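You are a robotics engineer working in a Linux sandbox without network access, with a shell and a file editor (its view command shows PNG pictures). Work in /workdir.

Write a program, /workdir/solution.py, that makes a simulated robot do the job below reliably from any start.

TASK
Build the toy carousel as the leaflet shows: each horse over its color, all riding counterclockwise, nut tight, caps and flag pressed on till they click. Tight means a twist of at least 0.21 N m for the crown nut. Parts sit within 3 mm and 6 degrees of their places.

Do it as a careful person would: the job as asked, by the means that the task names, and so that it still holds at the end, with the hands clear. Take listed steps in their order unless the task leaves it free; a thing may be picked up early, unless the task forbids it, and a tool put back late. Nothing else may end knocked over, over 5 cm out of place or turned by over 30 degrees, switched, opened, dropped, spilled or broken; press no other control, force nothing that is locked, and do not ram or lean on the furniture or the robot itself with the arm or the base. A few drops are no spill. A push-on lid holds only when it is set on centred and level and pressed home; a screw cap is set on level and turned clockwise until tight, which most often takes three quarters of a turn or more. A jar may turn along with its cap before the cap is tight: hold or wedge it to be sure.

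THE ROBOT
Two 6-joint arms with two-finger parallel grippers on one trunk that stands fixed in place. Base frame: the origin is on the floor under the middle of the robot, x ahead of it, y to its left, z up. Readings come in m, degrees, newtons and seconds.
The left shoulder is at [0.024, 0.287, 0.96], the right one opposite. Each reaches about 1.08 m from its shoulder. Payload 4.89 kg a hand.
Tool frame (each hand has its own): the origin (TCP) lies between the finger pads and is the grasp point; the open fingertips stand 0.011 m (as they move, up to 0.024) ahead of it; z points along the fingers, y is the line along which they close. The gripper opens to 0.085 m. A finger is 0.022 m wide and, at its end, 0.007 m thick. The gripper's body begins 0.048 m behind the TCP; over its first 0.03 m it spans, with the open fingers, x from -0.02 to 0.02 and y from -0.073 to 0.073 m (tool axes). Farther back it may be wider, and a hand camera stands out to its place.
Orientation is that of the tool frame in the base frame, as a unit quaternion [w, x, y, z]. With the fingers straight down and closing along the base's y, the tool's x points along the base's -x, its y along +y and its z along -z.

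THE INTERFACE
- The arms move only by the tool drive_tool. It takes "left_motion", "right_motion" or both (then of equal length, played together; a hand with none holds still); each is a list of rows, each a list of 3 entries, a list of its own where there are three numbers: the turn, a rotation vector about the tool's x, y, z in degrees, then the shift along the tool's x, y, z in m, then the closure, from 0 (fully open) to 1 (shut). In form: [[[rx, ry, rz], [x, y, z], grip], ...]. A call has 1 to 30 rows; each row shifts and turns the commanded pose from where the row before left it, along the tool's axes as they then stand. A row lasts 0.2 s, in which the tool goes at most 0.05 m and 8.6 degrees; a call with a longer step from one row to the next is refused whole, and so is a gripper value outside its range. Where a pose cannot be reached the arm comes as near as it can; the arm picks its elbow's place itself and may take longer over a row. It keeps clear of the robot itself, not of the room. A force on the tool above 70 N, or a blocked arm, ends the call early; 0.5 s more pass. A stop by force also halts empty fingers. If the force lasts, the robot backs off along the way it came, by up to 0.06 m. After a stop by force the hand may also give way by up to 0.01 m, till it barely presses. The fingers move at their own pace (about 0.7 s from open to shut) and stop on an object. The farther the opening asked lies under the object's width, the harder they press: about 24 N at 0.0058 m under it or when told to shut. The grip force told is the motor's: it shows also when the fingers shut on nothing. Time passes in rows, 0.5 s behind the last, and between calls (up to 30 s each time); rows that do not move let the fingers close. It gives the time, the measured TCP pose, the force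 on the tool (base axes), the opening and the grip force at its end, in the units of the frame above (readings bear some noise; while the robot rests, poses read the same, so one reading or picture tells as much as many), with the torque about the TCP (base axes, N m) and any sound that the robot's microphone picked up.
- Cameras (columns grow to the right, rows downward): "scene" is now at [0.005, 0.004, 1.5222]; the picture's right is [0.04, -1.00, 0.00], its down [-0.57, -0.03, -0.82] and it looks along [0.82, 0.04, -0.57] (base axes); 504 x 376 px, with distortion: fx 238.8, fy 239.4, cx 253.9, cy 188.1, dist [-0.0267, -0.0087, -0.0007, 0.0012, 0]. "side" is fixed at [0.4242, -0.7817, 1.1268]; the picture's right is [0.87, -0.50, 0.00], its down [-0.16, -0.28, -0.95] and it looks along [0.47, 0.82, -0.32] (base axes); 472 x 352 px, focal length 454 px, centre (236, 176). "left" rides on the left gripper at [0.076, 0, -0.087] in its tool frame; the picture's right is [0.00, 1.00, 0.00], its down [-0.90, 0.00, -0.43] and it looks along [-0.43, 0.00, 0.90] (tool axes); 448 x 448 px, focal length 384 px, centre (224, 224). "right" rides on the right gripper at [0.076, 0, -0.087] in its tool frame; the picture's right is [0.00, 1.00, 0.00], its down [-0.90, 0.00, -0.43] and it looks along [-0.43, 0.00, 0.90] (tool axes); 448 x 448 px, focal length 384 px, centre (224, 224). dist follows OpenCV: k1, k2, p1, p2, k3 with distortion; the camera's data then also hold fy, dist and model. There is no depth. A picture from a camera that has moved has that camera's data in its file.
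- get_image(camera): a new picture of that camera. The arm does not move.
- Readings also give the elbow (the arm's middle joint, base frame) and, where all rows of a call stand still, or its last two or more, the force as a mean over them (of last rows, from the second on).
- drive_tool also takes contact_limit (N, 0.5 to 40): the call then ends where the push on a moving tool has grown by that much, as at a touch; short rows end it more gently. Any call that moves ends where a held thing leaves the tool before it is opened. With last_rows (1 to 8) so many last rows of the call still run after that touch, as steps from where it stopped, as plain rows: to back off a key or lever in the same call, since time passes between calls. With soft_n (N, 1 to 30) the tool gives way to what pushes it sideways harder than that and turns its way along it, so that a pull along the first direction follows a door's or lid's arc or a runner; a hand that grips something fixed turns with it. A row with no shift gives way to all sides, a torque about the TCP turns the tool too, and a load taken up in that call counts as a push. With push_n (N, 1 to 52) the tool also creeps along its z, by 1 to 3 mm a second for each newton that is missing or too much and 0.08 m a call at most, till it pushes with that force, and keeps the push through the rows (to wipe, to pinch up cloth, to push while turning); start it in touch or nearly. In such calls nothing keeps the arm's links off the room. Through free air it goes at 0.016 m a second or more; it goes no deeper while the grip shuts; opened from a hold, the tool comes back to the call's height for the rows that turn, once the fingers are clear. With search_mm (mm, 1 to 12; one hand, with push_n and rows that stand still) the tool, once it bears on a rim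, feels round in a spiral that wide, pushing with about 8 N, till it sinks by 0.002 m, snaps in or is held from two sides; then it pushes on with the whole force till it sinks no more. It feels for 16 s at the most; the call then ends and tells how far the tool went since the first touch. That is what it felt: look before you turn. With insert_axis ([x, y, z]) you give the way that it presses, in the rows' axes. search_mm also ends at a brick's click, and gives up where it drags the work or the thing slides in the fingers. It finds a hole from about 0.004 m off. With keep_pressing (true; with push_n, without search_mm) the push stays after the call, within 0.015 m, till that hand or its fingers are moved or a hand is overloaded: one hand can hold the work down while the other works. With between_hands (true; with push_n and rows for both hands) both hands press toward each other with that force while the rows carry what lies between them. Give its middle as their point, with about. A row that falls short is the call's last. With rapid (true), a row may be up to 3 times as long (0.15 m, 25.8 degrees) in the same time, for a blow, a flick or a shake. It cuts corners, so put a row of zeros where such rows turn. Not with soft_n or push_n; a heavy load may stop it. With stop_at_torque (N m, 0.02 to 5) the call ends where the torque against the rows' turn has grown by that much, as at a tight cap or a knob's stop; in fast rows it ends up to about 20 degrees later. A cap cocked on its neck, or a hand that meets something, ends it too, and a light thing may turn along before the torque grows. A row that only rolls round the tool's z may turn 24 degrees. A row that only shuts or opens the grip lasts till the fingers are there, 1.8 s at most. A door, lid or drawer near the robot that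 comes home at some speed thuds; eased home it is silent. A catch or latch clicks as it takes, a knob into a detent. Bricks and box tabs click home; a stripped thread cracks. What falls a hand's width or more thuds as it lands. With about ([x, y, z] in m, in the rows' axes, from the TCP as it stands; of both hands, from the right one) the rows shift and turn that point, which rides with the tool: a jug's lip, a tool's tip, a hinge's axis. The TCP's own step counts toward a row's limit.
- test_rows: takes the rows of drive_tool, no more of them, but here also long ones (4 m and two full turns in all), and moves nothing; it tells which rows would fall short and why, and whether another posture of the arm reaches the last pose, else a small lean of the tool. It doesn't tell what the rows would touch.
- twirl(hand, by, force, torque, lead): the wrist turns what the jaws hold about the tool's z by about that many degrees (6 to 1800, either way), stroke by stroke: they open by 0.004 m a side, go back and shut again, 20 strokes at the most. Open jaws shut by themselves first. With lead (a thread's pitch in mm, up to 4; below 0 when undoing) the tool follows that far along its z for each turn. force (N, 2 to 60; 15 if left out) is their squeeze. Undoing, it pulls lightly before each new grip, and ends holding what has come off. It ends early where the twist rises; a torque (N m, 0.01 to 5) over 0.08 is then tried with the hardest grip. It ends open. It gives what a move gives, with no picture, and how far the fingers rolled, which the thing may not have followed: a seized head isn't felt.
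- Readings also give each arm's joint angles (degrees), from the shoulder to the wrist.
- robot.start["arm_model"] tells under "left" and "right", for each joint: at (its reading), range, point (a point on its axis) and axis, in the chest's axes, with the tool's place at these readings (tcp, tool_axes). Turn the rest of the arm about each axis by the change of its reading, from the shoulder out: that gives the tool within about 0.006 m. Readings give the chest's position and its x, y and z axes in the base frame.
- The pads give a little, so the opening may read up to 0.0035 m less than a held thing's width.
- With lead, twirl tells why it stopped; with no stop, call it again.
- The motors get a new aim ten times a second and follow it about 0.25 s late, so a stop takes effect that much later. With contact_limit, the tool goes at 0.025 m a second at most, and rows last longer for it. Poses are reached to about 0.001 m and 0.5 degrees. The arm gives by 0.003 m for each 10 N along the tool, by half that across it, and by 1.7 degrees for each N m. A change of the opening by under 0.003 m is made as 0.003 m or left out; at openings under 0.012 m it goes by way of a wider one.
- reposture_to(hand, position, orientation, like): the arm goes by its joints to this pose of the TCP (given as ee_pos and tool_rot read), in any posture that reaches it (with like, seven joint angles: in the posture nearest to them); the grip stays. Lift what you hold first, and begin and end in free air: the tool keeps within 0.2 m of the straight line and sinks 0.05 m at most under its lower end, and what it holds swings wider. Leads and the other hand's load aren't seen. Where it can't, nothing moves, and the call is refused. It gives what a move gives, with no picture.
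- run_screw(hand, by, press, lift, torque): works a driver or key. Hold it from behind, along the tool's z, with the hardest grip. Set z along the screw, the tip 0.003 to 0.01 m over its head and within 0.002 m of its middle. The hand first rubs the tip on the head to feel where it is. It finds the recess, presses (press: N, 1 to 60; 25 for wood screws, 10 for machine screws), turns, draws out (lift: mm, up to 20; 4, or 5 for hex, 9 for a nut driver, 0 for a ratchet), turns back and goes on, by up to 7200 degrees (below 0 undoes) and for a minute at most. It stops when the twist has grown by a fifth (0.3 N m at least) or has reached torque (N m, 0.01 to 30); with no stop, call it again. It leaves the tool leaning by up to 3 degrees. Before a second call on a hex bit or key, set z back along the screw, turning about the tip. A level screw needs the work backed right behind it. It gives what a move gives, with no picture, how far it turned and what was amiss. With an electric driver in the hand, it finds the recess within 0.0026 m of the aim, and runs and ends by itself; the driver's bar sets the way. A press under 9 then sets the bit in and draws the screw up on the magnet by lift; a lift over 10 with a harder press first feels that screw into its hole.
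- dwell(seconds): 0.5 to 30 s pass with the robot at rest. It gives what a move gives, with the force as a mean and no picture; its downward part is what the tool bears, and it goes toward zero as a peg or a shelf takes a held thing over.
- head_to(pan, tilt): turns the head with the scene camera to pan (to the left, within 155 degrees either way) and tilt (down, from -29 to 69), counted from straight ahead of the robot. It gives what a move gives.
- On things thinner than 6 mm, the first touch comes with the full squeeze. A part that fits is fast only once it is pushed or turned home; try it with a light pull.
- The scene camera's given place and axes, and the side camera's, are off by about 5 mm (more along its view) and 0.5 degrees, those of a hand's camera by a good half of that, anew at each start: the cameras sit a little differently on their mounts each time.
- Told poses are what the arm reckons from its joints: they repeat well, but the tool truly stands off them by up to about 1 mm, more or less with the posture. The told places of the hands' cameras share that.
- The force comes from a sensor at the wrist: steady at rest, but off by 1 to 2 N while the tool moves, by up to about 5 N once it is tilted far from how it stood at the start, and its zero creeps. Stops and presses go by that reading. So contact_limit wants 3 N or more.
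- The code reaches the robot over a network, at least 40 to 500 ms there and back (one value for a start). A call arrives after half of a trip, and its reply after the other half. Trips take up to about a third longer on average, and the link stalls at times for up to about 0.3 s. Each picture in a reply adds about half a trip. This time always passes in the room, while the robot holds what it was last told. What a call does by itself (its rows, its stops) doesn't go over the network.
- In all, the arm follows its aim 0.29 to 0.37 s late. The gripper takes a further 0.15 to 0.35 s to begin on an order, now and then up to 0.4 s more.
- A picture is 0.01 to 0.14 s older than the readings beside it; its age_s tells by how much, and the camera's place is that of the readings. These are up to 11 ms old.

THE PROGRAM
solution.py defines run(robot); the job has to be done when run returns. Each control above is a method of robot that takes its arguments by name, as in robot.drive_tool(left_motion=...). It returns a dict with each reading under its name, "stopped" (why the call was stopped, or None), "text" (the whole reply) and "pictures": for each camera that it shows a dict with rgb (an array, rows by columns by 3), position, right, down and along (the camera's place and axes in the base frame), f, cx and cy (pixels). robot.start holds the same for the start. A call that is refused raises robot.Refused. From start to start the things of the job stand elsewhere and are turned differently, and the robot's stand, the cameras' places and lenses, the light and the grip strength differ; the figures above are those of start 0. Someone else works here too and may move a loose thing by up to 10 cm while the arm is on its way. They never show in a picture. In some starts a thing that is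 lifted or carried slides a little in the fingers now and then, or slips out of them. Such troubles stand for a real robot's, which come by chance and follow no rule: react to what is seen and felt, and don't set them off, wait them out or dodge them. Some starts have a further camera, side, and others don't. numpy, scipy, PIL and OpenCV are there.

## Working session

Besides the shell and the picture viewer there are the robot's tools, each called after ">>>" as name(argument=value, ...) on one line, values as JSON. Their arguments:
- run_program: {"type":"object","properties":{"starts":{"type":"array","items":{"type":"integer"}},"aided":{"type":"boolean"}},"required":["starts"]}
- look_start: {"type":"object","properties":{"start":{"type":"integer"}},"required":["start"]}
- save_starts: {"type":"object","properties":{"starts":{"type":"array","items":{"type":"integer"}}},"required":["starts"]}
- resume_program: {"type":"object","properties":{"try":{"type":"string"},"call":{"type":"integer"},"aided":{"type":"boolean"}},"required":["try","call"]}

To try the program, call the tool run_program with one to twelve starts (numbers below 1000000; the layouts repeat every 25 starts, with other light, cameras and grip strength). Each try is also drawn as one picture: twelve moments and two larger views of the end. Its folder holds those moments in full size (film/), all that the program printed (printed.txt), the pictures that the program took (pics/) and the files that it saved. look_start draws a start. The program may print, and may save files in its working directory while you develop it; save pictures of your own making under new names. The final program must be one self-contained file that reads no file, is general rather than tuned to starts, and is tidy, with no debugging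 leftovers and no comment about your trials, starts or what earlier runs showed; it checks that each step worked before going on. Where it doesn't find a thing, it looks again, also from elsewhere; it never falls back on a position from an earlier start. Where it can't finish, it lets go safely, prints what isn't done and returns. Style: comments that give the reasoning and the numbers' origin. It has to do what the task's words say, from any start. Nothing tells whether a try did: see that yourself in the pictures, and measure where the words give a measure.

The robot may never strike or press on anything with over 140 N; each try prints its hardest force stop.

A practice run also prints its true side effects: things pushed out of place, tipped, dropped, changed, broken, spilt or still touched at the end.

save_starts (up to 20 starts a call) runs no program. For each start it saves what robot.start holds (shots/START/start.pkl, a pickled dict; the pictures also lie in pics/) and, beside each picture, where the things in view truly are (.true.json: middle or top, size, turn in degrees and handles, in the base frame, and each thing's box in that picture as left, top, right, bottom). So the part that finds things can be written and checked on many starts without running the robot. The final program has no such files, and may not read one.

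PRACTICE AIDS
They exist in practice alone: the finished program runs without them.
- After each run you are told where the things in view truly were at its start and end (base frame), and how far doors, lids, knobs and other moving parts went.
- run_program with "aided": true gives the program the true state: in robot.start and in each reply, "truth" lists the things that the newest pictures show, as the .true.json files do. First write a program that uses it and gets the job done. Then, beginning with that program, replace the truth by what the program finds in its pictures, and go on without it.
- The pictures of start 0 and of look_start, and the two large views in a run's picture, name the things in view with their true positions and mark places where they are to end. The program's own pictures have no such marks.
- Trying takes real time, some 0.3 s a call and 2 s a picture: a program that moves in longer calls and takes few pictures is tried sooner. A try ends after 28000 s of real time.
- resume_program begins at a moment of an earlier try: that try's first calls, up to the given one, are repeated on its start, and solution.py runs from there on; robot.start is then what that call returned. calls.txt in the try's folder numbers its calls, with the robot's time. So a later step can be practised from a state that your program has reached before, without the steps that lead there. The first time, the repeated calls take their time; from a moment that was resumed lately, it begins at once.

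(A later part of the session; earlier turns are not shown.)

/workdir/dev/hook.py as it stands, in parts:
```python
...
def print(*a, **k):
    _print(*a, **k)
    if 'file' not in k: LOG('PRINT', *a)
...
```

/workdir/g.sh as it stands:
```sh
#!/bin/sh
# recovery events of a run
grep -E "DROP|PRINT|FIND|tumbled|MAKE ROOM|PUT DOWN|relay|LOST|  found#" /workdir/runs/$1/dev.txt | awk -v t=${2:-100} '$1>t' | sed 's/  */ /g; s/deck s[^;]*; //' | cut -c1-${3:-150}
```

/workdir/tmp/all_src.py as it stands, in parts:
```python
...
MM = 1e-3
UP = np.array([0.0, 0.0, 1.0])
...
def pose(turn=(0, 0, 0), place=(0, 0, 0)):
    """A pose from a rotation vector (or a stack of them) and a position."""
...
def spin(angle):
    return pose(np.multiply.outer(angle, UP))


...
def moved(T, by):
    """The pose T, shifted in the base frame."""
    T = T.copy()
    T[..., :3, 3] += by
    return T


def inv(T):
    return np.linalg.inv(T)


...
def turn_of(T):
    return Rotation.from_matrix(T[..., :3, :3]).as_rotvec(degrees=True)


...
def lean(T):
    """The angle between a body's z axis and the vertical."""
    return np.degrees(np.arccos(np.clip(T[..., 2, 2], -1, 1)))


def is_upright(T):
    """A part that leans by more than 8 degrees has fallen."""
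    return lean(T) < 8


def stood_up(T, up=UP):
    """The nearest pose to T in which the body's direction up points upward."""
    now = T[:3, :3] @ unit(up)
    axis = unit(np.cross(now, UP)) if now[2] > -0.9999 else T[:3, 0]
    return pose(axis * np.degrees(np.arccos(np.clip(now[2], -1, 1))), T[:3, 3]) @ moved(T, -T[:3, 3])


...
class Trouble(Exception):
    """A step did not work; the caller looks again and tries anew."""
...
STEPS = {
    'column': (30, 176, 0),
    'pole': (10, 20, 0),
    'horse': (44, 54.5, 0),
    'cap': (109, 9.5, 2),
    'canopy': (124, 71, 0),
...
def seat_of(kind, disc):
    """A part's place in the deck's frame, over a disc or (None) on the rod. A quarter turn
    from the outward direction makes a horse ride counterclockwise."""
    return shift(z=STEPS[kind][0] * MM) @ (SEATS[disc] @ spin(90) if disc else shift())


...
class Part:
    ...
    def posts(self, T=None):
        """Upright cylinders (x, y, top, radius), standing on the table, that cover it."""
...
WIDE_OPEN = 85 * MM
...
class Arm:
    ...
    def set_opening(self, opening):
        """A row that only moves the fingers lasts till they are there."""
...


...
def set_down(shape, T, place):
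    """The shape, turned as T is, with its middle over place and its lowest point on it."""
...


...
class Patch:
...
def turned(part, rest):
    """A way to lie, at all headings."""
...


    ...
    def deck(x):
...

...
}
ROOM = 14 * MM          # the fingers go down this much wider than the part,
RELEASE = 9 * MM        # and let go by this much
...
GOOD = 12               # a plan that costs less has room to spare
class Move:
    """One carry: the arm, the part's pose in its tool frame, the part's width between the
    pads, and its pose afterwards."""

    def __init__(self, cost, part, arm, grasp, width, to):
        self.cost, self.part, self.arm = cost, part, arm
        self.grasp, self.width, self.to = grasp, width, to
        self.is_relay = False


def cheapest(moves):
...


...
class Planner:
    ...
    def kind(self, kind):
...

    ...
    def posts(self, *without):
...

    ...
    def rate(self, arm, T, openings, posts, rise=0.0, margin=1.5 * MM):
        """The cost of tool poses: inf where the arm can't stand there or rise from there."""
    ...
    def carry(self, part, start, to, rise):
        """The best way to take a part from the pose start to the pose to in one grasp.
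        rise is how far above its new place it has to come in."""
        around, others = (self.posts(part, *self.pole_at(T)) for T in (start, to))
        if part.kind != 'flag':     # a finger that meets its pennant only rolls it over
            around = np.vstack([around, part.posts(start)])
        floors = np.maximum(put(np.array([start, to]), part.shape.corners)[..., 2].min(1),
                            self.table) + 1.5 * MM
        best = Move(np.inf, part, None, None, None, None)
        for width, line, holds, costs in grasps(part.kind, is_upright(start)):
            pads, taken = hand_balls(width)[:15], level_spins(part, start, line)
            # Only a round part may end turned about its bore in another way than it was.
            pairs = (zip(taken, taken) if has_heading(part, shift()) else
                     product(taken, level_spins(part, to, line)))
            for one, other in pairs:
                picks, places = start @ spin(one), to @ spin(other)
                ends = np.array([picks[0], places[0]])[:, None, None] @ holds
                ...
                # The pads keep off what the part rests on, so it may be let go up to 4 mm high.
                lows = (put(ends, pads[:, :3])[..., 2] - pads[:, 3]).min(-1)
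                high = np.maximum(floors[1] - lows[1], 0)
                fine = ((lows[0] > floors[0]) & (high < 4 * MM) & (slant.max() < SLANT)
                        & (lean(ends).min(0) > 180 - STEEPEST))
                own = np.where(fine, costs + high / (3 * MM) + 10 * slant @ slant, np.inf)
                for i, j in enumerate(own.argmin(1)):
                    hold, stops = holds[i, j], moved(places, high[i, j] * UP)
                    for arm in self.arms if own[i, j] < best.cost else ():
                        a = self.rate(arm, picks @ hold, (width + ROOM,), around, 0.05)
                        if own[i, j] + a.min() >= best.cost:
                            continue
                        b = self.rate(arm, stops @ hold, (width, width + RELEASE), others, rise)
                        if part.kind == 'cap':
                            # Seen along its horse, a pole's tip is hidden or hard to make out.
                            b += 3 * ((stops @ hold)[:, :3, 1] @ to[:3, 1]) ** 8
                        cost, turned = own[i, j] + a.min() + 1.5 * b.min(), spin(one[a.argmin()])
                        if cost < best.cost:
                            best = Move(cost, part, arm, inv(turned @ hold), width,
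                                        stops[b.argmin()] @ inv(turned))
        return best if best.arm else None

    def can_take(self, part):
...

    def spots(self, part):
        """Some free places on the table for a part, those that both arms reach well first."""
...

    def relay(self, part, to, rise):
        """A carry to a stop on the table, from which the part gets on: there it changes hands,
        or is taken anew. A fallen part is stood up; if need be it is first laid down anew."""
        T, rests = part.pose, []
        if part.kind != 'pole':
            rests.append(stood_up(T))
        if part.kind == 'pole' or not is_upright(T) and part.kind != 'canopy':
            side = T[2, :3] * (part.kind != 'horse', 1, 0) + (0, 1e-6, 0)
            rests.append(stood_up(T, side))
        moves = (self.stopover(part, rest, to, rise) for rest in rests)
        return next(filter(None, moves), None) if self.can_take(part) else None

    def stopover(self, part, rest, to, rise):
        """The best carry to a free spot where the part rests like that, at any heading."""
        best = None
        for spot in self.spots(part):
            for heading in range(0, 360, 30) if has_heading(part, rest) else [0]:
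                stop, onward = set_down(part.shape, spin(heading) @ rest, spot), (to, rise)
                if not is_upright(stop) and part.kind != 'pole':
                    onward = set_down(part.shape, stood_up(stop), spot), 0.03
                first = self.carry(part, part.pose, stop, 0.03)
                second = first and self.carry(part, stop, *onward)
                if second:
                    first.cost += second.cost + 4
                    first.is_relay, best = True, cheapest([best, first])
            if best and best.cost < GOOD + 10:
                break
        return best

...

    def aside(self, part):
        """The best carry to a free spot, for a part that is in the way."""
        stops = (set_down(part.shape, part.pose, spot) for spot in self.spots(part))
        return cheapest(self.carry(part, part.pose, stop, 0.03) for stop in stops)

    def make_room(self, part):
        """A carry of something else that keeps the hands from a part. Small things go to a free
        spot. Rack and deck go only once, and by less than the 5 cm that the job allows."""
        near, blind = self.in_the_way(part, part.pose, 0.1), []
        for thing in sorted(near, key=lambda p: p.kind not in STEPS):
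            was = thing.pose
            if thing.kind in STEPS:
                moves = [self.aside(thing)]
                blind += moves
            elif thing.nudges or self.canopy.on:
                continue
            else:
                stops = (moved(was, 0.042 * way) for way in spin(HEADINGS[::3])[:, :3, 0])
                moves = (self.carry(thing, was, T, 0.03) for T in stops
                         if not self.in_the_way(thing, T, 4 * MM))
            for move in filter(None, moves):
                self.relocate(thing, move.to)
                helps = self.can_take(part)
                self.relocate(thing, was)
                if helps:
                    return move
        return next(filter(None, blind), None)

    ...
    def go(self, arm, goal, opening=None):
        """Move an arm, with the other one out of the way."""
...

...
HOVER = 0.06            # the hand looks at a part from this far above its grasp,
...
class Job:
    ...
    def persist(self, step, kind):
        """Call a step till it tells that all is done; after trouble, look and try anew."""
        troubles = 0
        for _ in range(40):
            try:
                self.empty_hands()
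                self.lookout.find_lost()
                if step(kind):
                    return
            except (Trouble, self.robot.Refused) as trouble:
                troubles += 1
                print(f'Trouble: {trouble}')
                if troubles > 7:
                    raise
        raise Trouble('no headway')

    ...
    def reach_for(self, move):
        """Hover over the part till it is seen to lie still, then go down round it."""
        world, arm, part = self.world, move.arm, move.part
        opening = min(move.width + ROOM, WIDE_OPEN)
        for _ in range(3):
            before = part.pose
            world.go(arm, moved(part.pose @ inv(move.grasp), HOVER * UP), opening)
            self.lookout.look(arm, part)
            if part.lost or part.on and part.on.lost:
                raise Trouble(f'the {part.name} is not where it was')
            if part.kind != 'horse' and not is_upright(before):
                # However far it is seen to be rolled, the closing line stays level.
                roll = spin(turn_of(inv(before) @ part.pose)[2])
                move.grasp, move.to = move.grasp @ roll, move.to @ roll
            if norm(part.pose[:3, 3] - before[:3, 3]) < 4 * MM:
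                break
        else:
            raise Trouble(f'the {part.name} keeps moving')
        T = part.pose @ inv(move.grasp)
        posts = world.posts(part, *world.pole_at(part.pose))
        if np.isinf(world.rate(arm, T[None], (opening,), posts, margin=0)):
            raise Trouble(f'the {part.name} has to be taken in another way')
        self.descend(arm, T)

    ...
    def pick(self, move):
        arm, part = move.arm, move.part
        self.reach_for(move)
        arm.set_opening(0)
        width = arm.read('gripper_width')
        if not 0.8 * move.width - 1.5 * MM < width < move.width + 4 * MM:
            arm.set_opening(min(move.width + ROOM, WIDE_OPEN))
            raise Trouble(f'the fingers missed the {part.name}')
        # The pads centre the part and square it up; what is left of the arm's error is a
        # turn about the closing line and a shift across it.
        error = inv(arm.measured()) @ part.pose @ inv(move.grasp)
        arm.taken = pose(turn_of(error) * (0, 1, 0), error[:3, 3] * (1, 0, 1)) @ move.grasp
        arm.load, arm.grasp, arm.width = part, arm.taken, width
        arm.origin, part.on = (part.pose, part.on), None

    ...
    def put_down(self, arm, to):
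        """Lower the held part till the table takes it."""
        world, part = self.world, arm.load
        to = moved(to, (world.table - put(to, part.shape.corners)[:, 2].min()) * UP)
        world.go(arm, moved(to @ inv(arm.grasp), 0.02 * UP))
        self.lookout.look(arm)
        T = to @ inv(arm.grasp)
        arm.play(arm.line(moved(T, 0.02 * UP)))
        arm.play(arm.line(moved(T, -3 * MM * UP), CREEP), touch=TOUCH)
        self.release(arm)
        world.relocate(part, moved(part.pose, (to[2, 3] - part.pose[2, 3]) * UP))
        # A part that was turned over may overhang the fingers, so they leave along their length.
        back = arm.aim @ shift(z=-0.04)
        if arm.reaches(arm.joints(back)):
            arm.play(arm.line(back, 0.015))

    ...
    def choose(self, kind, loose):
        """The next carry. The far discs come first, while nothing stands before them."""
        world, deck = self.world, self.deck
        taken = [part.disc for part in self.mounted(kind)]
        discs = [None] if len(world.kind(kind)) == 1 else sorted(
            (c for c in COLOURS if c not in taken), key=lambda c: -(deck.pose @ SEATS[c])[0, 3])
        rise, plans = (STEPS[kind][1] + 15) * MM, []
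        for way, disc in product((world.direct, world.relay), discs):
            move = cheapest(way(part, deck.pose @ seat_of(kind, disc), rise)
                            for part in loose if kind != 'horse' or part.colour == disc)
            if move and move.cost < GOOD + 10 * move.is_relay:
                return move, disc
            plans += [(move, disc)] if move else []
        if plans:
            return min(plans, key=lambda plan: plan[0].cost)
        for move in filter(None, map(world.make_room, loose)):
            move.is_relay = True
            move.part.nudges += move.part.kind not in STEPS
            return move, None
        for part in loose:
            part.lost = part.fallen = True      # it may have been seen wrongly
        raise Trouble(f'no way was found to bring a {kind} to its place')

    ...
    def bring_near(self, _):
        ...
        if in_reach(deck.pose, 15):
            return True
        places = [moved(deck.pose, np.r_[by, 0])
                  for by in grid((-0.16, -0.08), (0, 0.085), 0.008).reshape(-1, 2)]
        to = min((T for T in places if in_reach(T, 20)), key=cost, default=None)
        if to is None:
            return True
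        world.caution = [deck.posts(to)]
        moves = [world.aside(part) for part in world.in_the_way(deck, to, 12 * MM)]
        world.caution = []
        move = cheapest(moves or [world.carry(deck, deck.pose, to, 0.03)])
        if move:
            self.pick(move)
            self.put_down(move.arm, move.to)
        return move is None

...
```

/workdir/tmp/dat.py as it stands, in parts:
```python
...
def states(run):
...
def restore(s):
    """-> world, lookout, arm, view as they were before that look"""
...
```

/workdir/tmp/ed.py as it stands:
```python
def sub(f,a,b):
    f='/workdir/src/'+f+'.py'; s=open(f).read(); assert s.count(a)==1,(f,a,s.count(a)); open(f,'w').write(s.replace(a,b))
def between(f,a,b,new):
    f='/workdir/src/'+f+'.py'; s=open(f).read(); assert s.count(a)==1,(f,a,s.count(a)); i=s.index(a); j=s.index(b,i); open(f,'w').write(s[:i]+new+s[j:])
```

View /workdir/tmp/a.png

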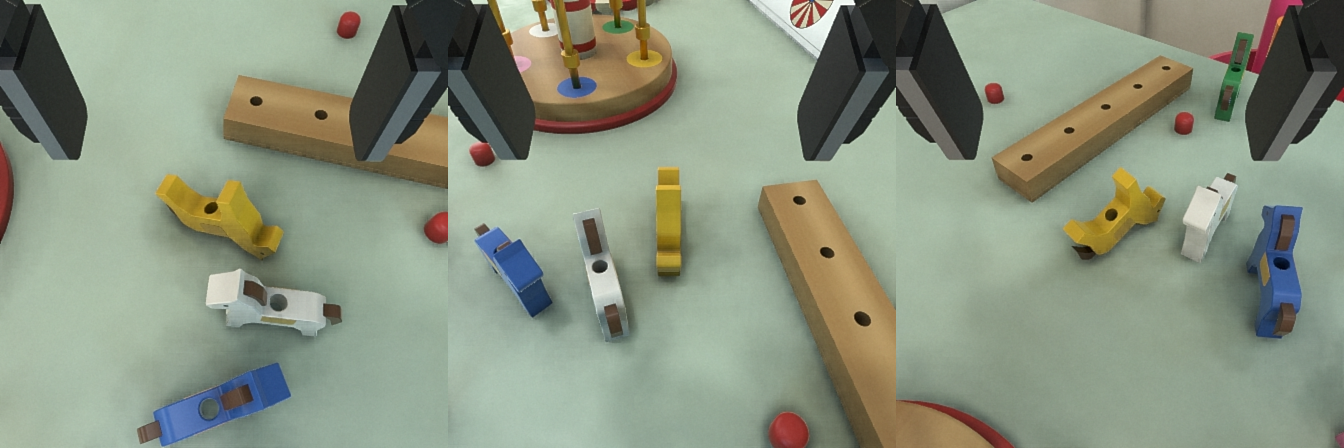

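```bash
cd /workdir/tmp; cat > e7.py <<'E'
from ed import *
between('e_plan','    def relay(','    def stopover(','''    def relay(self, part, to, rise):
        """A carry to a stop on the table, from which the part gets on: there it changes hands,
        or is taken anew. A fallen part is stood up; if need be it is first laid on its side,
        or let go so aslant that it topples there."""
        T = part.pose
        if not self.can_take(part):
            return None
        move = None if part.kind == 'pole' else self.stopover(part, stood_up(T), to, rise)
        if move or part.kind == 'canopy' or is_upright(T) and part.kind != 'pole':
            return move
        side = stood_up(T, T[2, :3] * (part.kind != 'horse', 1, 0) + (0, 1e-6, 0))
        move = self.stopover(part, side, to, rise)
        if move is None and not is_upright(T):
            move = self.aside(part, T @ pose(turn_of(inv(T) @ side) / 3))
        return move

''')
between('e_plan','    def aside(','    def make_room(','''    def aside(self, part, rest):
        """The best carry to any free spot, where the part is let go like that."""
        move = cheapest(self.carry(part, part.pose, set_down(part.shape, T, spot), 0.03)
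                        for spot in self.spots(part)[:3] for T in turned(part, rest)[::3])
        if move:
            move.cost, move.is_relay = move.cost + 3 * GOOD, True
        return move

''')
sub('e_plan',"moves = [self.aside(thing)]","moves = [self.aside(thing, was)]")
sub('g_job',"moves = [world.aside(part) for part","moves = [world.aside(part, part.pose) for part")
sub('e_plan','''    """One carry: the arm, the part's pose in its tool frame, the part's width between the
    pads, and its pose afterwards."""

    def __init__(self, cost, part, arm, grasp, width, to):
        self.cost, self.part, self.arm = cost, part, arm
        self.grasp, self.width, self.to = grasp, width, to
''','''    """One carry: the arm, the part's pose in its tool frame, the part's width between the
    pads, how wide the fingers go down round it, and its pose afterwards."""

    def __init__(self, cost, part, arm=None, grasp=None, width=None, opening=None, to=None):
        self.cost, self.part, self.arm = cost, part, arm
        self.grasp, self.width, self.opening, self.to = grasp, width, opening, to
''')
sub('e_plan',"Move(np.inf, part, None, None, None, None)","Move(np.inf, part)")
between('e_plan',"                    for arm in self.arms if own[i, j] < best.cost else ():","        return best if best.arm",'''                    for arm, room in product(self.arms, (ROOM, ROOM / 2)):
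                        cost = own[i, j] + GOOD * (room < ROOM)
                        if cost >= best.cost:
                            continue
                        a = self.rate(arm, picks @ hold, (width + room,), around, 0.05)
                        if cost + a.min() >= best.cost:
                            continue
                        b = self.rate(arm, stops @ hold, (width, width + RELEASE), others, rise)
                        if part.kind == 'cap':
                            # Seen along its horse, a pole's tip is hidden or hard to make out.
                            b += 3 * ((stops @ hold)[:, :3, 1] @ to[:3, 1]) ** 8
                        cost, turn = cost + a.min() + 1.5 * b.min(), spin(one[a.argmin()])
                        if cost < best.cost:
                            best = Move(cost, part, arm, inv(turn @ hold), width, width + room,
                                        stops[b.argmin()] @ inv(turn))
''')
sub('e_plan',"""        if part.kind != 'flag':     # a finger that meets its pennant only rolls it over
            around = np.vstack([around, part.posts(start)])
""","""        if part.kind != 'flag':     # a finger that meets its pennant only rolls it over
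            around = np.vstack([around, part.posts(start) - (0, 0, 0, 2 * MM * (lean(start) > 8))])
""")
sub('e_plan',"ROOM = 14 * MM          # the fingers go down this much wider than the part,","ROOM = 14 * MM          # the fingers go down this much wider than the part (or half that),")
sub('g_job',"""        opening = min(move.width + ROOM, WIDE_OPEN)
        for _ in range(3):
            before = part.pose
            world.go(arm, moved(part.pose @ inv(move.grasp), HOVER * UP), opening)
""","""        for _ in range(3):
            before = part.pose
            world.go(arm, moved(part.pose @ inv(move.grasp), HOVER * UP), move.opening)
""")
sub('g_job',"if np.isinf(world.rate(arm, T[None], (opening,), posts, margin=0)):","if np.isinf(world.rate(arm, T[None], (move.opening,), posts, margin=0)):")
sub('g_job',"arm.set_opening(min(move.width + ROOM, WIDE_OPEN))\n            raise Trouble(f'the fingers missed","arm.set_opening(move.opening)\n            part.lost = part.fallen = part.kind in STEPS\n            raise Trouble(f'the fingers missed")
sub('g_job',"""        # A part that was turned over may overhang""","""        part.lost = part.fallen = not is_upright(to)      # it may roll or topple
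        # A part that was turned over may overhang""")
sub('g_job',"        for _ in range(40):","        for _ in range(60):")
sub('g_job',"if troubles > 7:","if troubles > 11:")
sub('g_job',"""            move.is_relay = True
            move.part.nudges += move.part.kind not in STEPS
""","""            move.is_relay = True
            move.part.nudges += move.part.kind not in STEPS
""")
E
python e7.py; cat > v7.py <<'E'
from dat import *
for run,n in (('017_start37',89),('017_start38',58)):
    S=states(run); w,lo,arm,v=restore(S[n]); part=[p for p in w.kind('horse') if not is_upright(p.pose)][0]
    w.bare[(w.cells[...,0]>0.58)&(w.cells[...,0]<1.0)&(abs(w.cells[...,1])<0.5)]=True
    t=time.time(); m=w.relay(part,w.deck.pose@seat_of(part.kind,part.colour),0.07); print('  relay',m and (m.cost,m.arm.name,lean(m.to),m.to[2,:3],m.width,m.opening),time.time()-t)
E
export OMP_NUM_THREADS=1; python v7.py;  cd ..; ./g.sh 017_start40 160 | grep -E "DROP|found|PRINT|relay" | head -24
```

```text
  relay None 0.6141955852508545
  relay (np.float64(39.89944143637969), 'right', np.float64(140.55881175770952), array([ 0.39, -0.5 , -0.77]), 0.016, 0.03) 14.29577350616455
 182.6 DROP pole@pink row 4 of 15 [ 910.7 -438.1 865. ]
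 182.6 PRINT Trouble: dropped on purpose
 201.8 found#32 pole@pink [ 911.6 -437.7 745.6] lean 0 E[-0.4 0.3 0.8] t0
 409.2 DROP blue horse row 7 of 24 [ 811.7 -245.2 845.1]
 409.2 PRINT Trouble: dropped on purpose
 436.4 found#55 blue horse [ 799.3 -279.6 748. ] lean 90 E[-1. 1.1 0. ] t90 y1
 476.4 DROP white horse row 5 of 17 [ 848.3 -243.5 780.6]
 476.4 PRINT Trouble: dropped on purpose
 503.9 found#60 white horse [ 849.4 -252.4 739.9] lean 0 E[-0.3 0. 0.6] t0 y0
 628.4 DROP green horse row 5 of 13 [ 786. -304.4 797. ]
 628.4 PRINT Trouble: dropped on purpose
 656.5 found#72 green horse [ 811.5 -367.3 748. ] lean 90 E[0.1 0.2 0. ] t90 y0
 656.5 PLAN blue horse blue right cost 17.8 relay tilt 53/38 2.4s
 725.5 PRINT Trouble: the blue horse is not where it was
 750.2 found#79 blue horse [667.8 193.8 748.6] lean 90 E[0.2 0.5 0.5] t90 y-0
 750.2 PLAN blue horse blue left cost 17.2 relay tilt 53/38 5.1s
 815.1 PRINT Trouble: the blue horse is not where it was
 840.6 found#86 blue horse [651.6 158.7 748.4] lean 90 E[-0.1 0.5 0.3] t90 y0
 840.6 PLAN blue horse blue left cost 17.2 relay tilt 53/38 4.9s
 902.7 PRINT Trouble: the blue horse is not where it was
 928.8 found#93 blue horse [653.1 158.5 748.7] lean 90 E[ 0.7 -0. 0.6] t90 y-0
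 928.8 PLAN blue horse blue left cost 17.2 relay tilt 53/38 5.5s
 992.2 PRINT Trouble: the blue horse is not where it was
1017.5 found#100 blue horse [637.3 148.9 748.8] lean 90 E[ 0.3 -0. 0.5] t90 y-0
```

View /workdir/runs/017_start42/film.png

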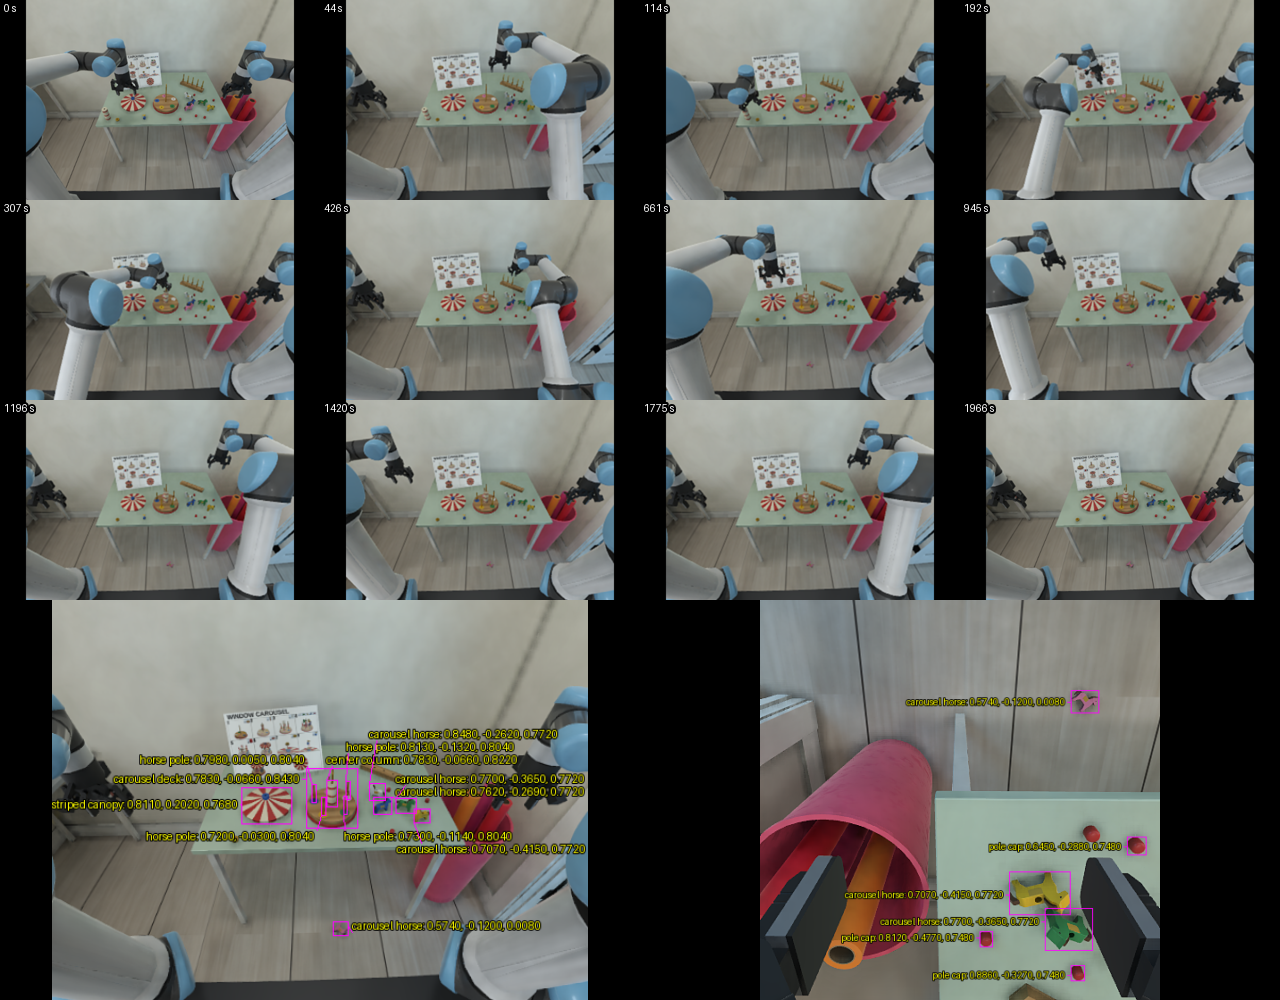

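```bash
cd /workdir; ls; wc -l src/*; cat dev.sh build.sh; cat dev/drops.py
```

```text
build.sh
dev
dev.sh
f.sh
g.sh
pics
runs
shots
solution.py
src
src_v0
src_v1
src_v2
src_v3
start0
tmp
   112 src/a_geom.py
   292 src/b_shapes.py
   211 src/c_arm.py
   409 src/d_sight.py
   361 src/e_plan.py
   326 src/f_look.py
   491 src/g_job.py
  2202 total
#!/bin/sh
cd /workdir; ./build.sh src/[a-y]_*.py dev/hook.py "$@"
#!/bin/sh
# usage: build.sh files... -> solution.py
cd /workdir; cat "$@" > solution.py; python -m pyflakes solution.py 2>/dev/null; python -c "import ast;ast.parse(open('solution.py').read())"; wc -l solution.py


# ---- DEV: lets parts go in mid-carry, to practise the recovery ----
_ODDS = dict(column=0.5, pole=0.25, horse=0.25, cap=0.25, canopy=0.5, nut=0.5, flag=0.5)
def _picked(s, r, dt, m):
    if 'rng' not in _G: _G['rng'] = np.random.default_rng(int(abs(s.world.arms[0].eye.error[0, 3]) * 1e9)); _G['dropped'] = set()
    if m.part not in _G['dropped'] and _G['rng'].uniform() < _ODDS.get(m.part.kind, 0): _G['drop'] = m.arm; _G['dropped'].add(m.part)
_wrap(Job, 'pick', after=_picked)
_play0 = Arm.play
def _dropping(arm, poses=(), rest=2, touch=None):
    if _G.get('drop') is not arm or len(poses) < 3 or not arm.load: return _play0(arm, poses, rest, touch)
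    _G['drop'] = None; k = int(min(_G['rng'].integers(3, 13), len(poses)))
    P = np.array([arm.aim, *poses[:k]]); st = inv(P[:-1]) @ P[1:]; o = 1 - min(arm.width + 0.014, 0.085) / 0.085
    rows = [[t.tolist(), s[:3, 3].tolist(), 1.0 if i < k - 2 else float(o)] for i, (t, s) in enumerate(zip(turn_of(st), st))] + [[[0, 0, 0], [0, 0, 0], float(o)]] * 4
    arm.note(arm.robot.drive_tool(**{arm.name + '_motion': rows})); arm.aim = arm.measured()
    LOG('DROP', _nm(arm.load), 'row', k, 'of', len(poses), (arm.aim @ arm.grasp)[:3, 3] / MM)
    arm.reading = dict(arm.reading, stopped='left the tool')
    raise Trouble('dropped on purpose')
Arm.play = _dropping
_wrap(Planner, 'make_room', after=lambda s, r, dt, p: LOG('MAKE ROOM', _nm(p), r and (_nm(r.part), r.to[:3, 3] / MM), '%.0fs' % dt))
_tumbled = tumbled
def tumbled(views, part, others, point):
    t = _time.process_time(); f = _tumbled(views, part, others, point)
    LOG('  tumbled#%d' % _G['n'], len(views), 's%.2f a%.2f g%.2f h%.2f' % (f.support, f.agreement, f.ground, f.share), f.pose[:3, 3] / MM, 'l%.0f' % lean(f.pose), '%.0fs' % (_time.process_time() - t)); return f
```

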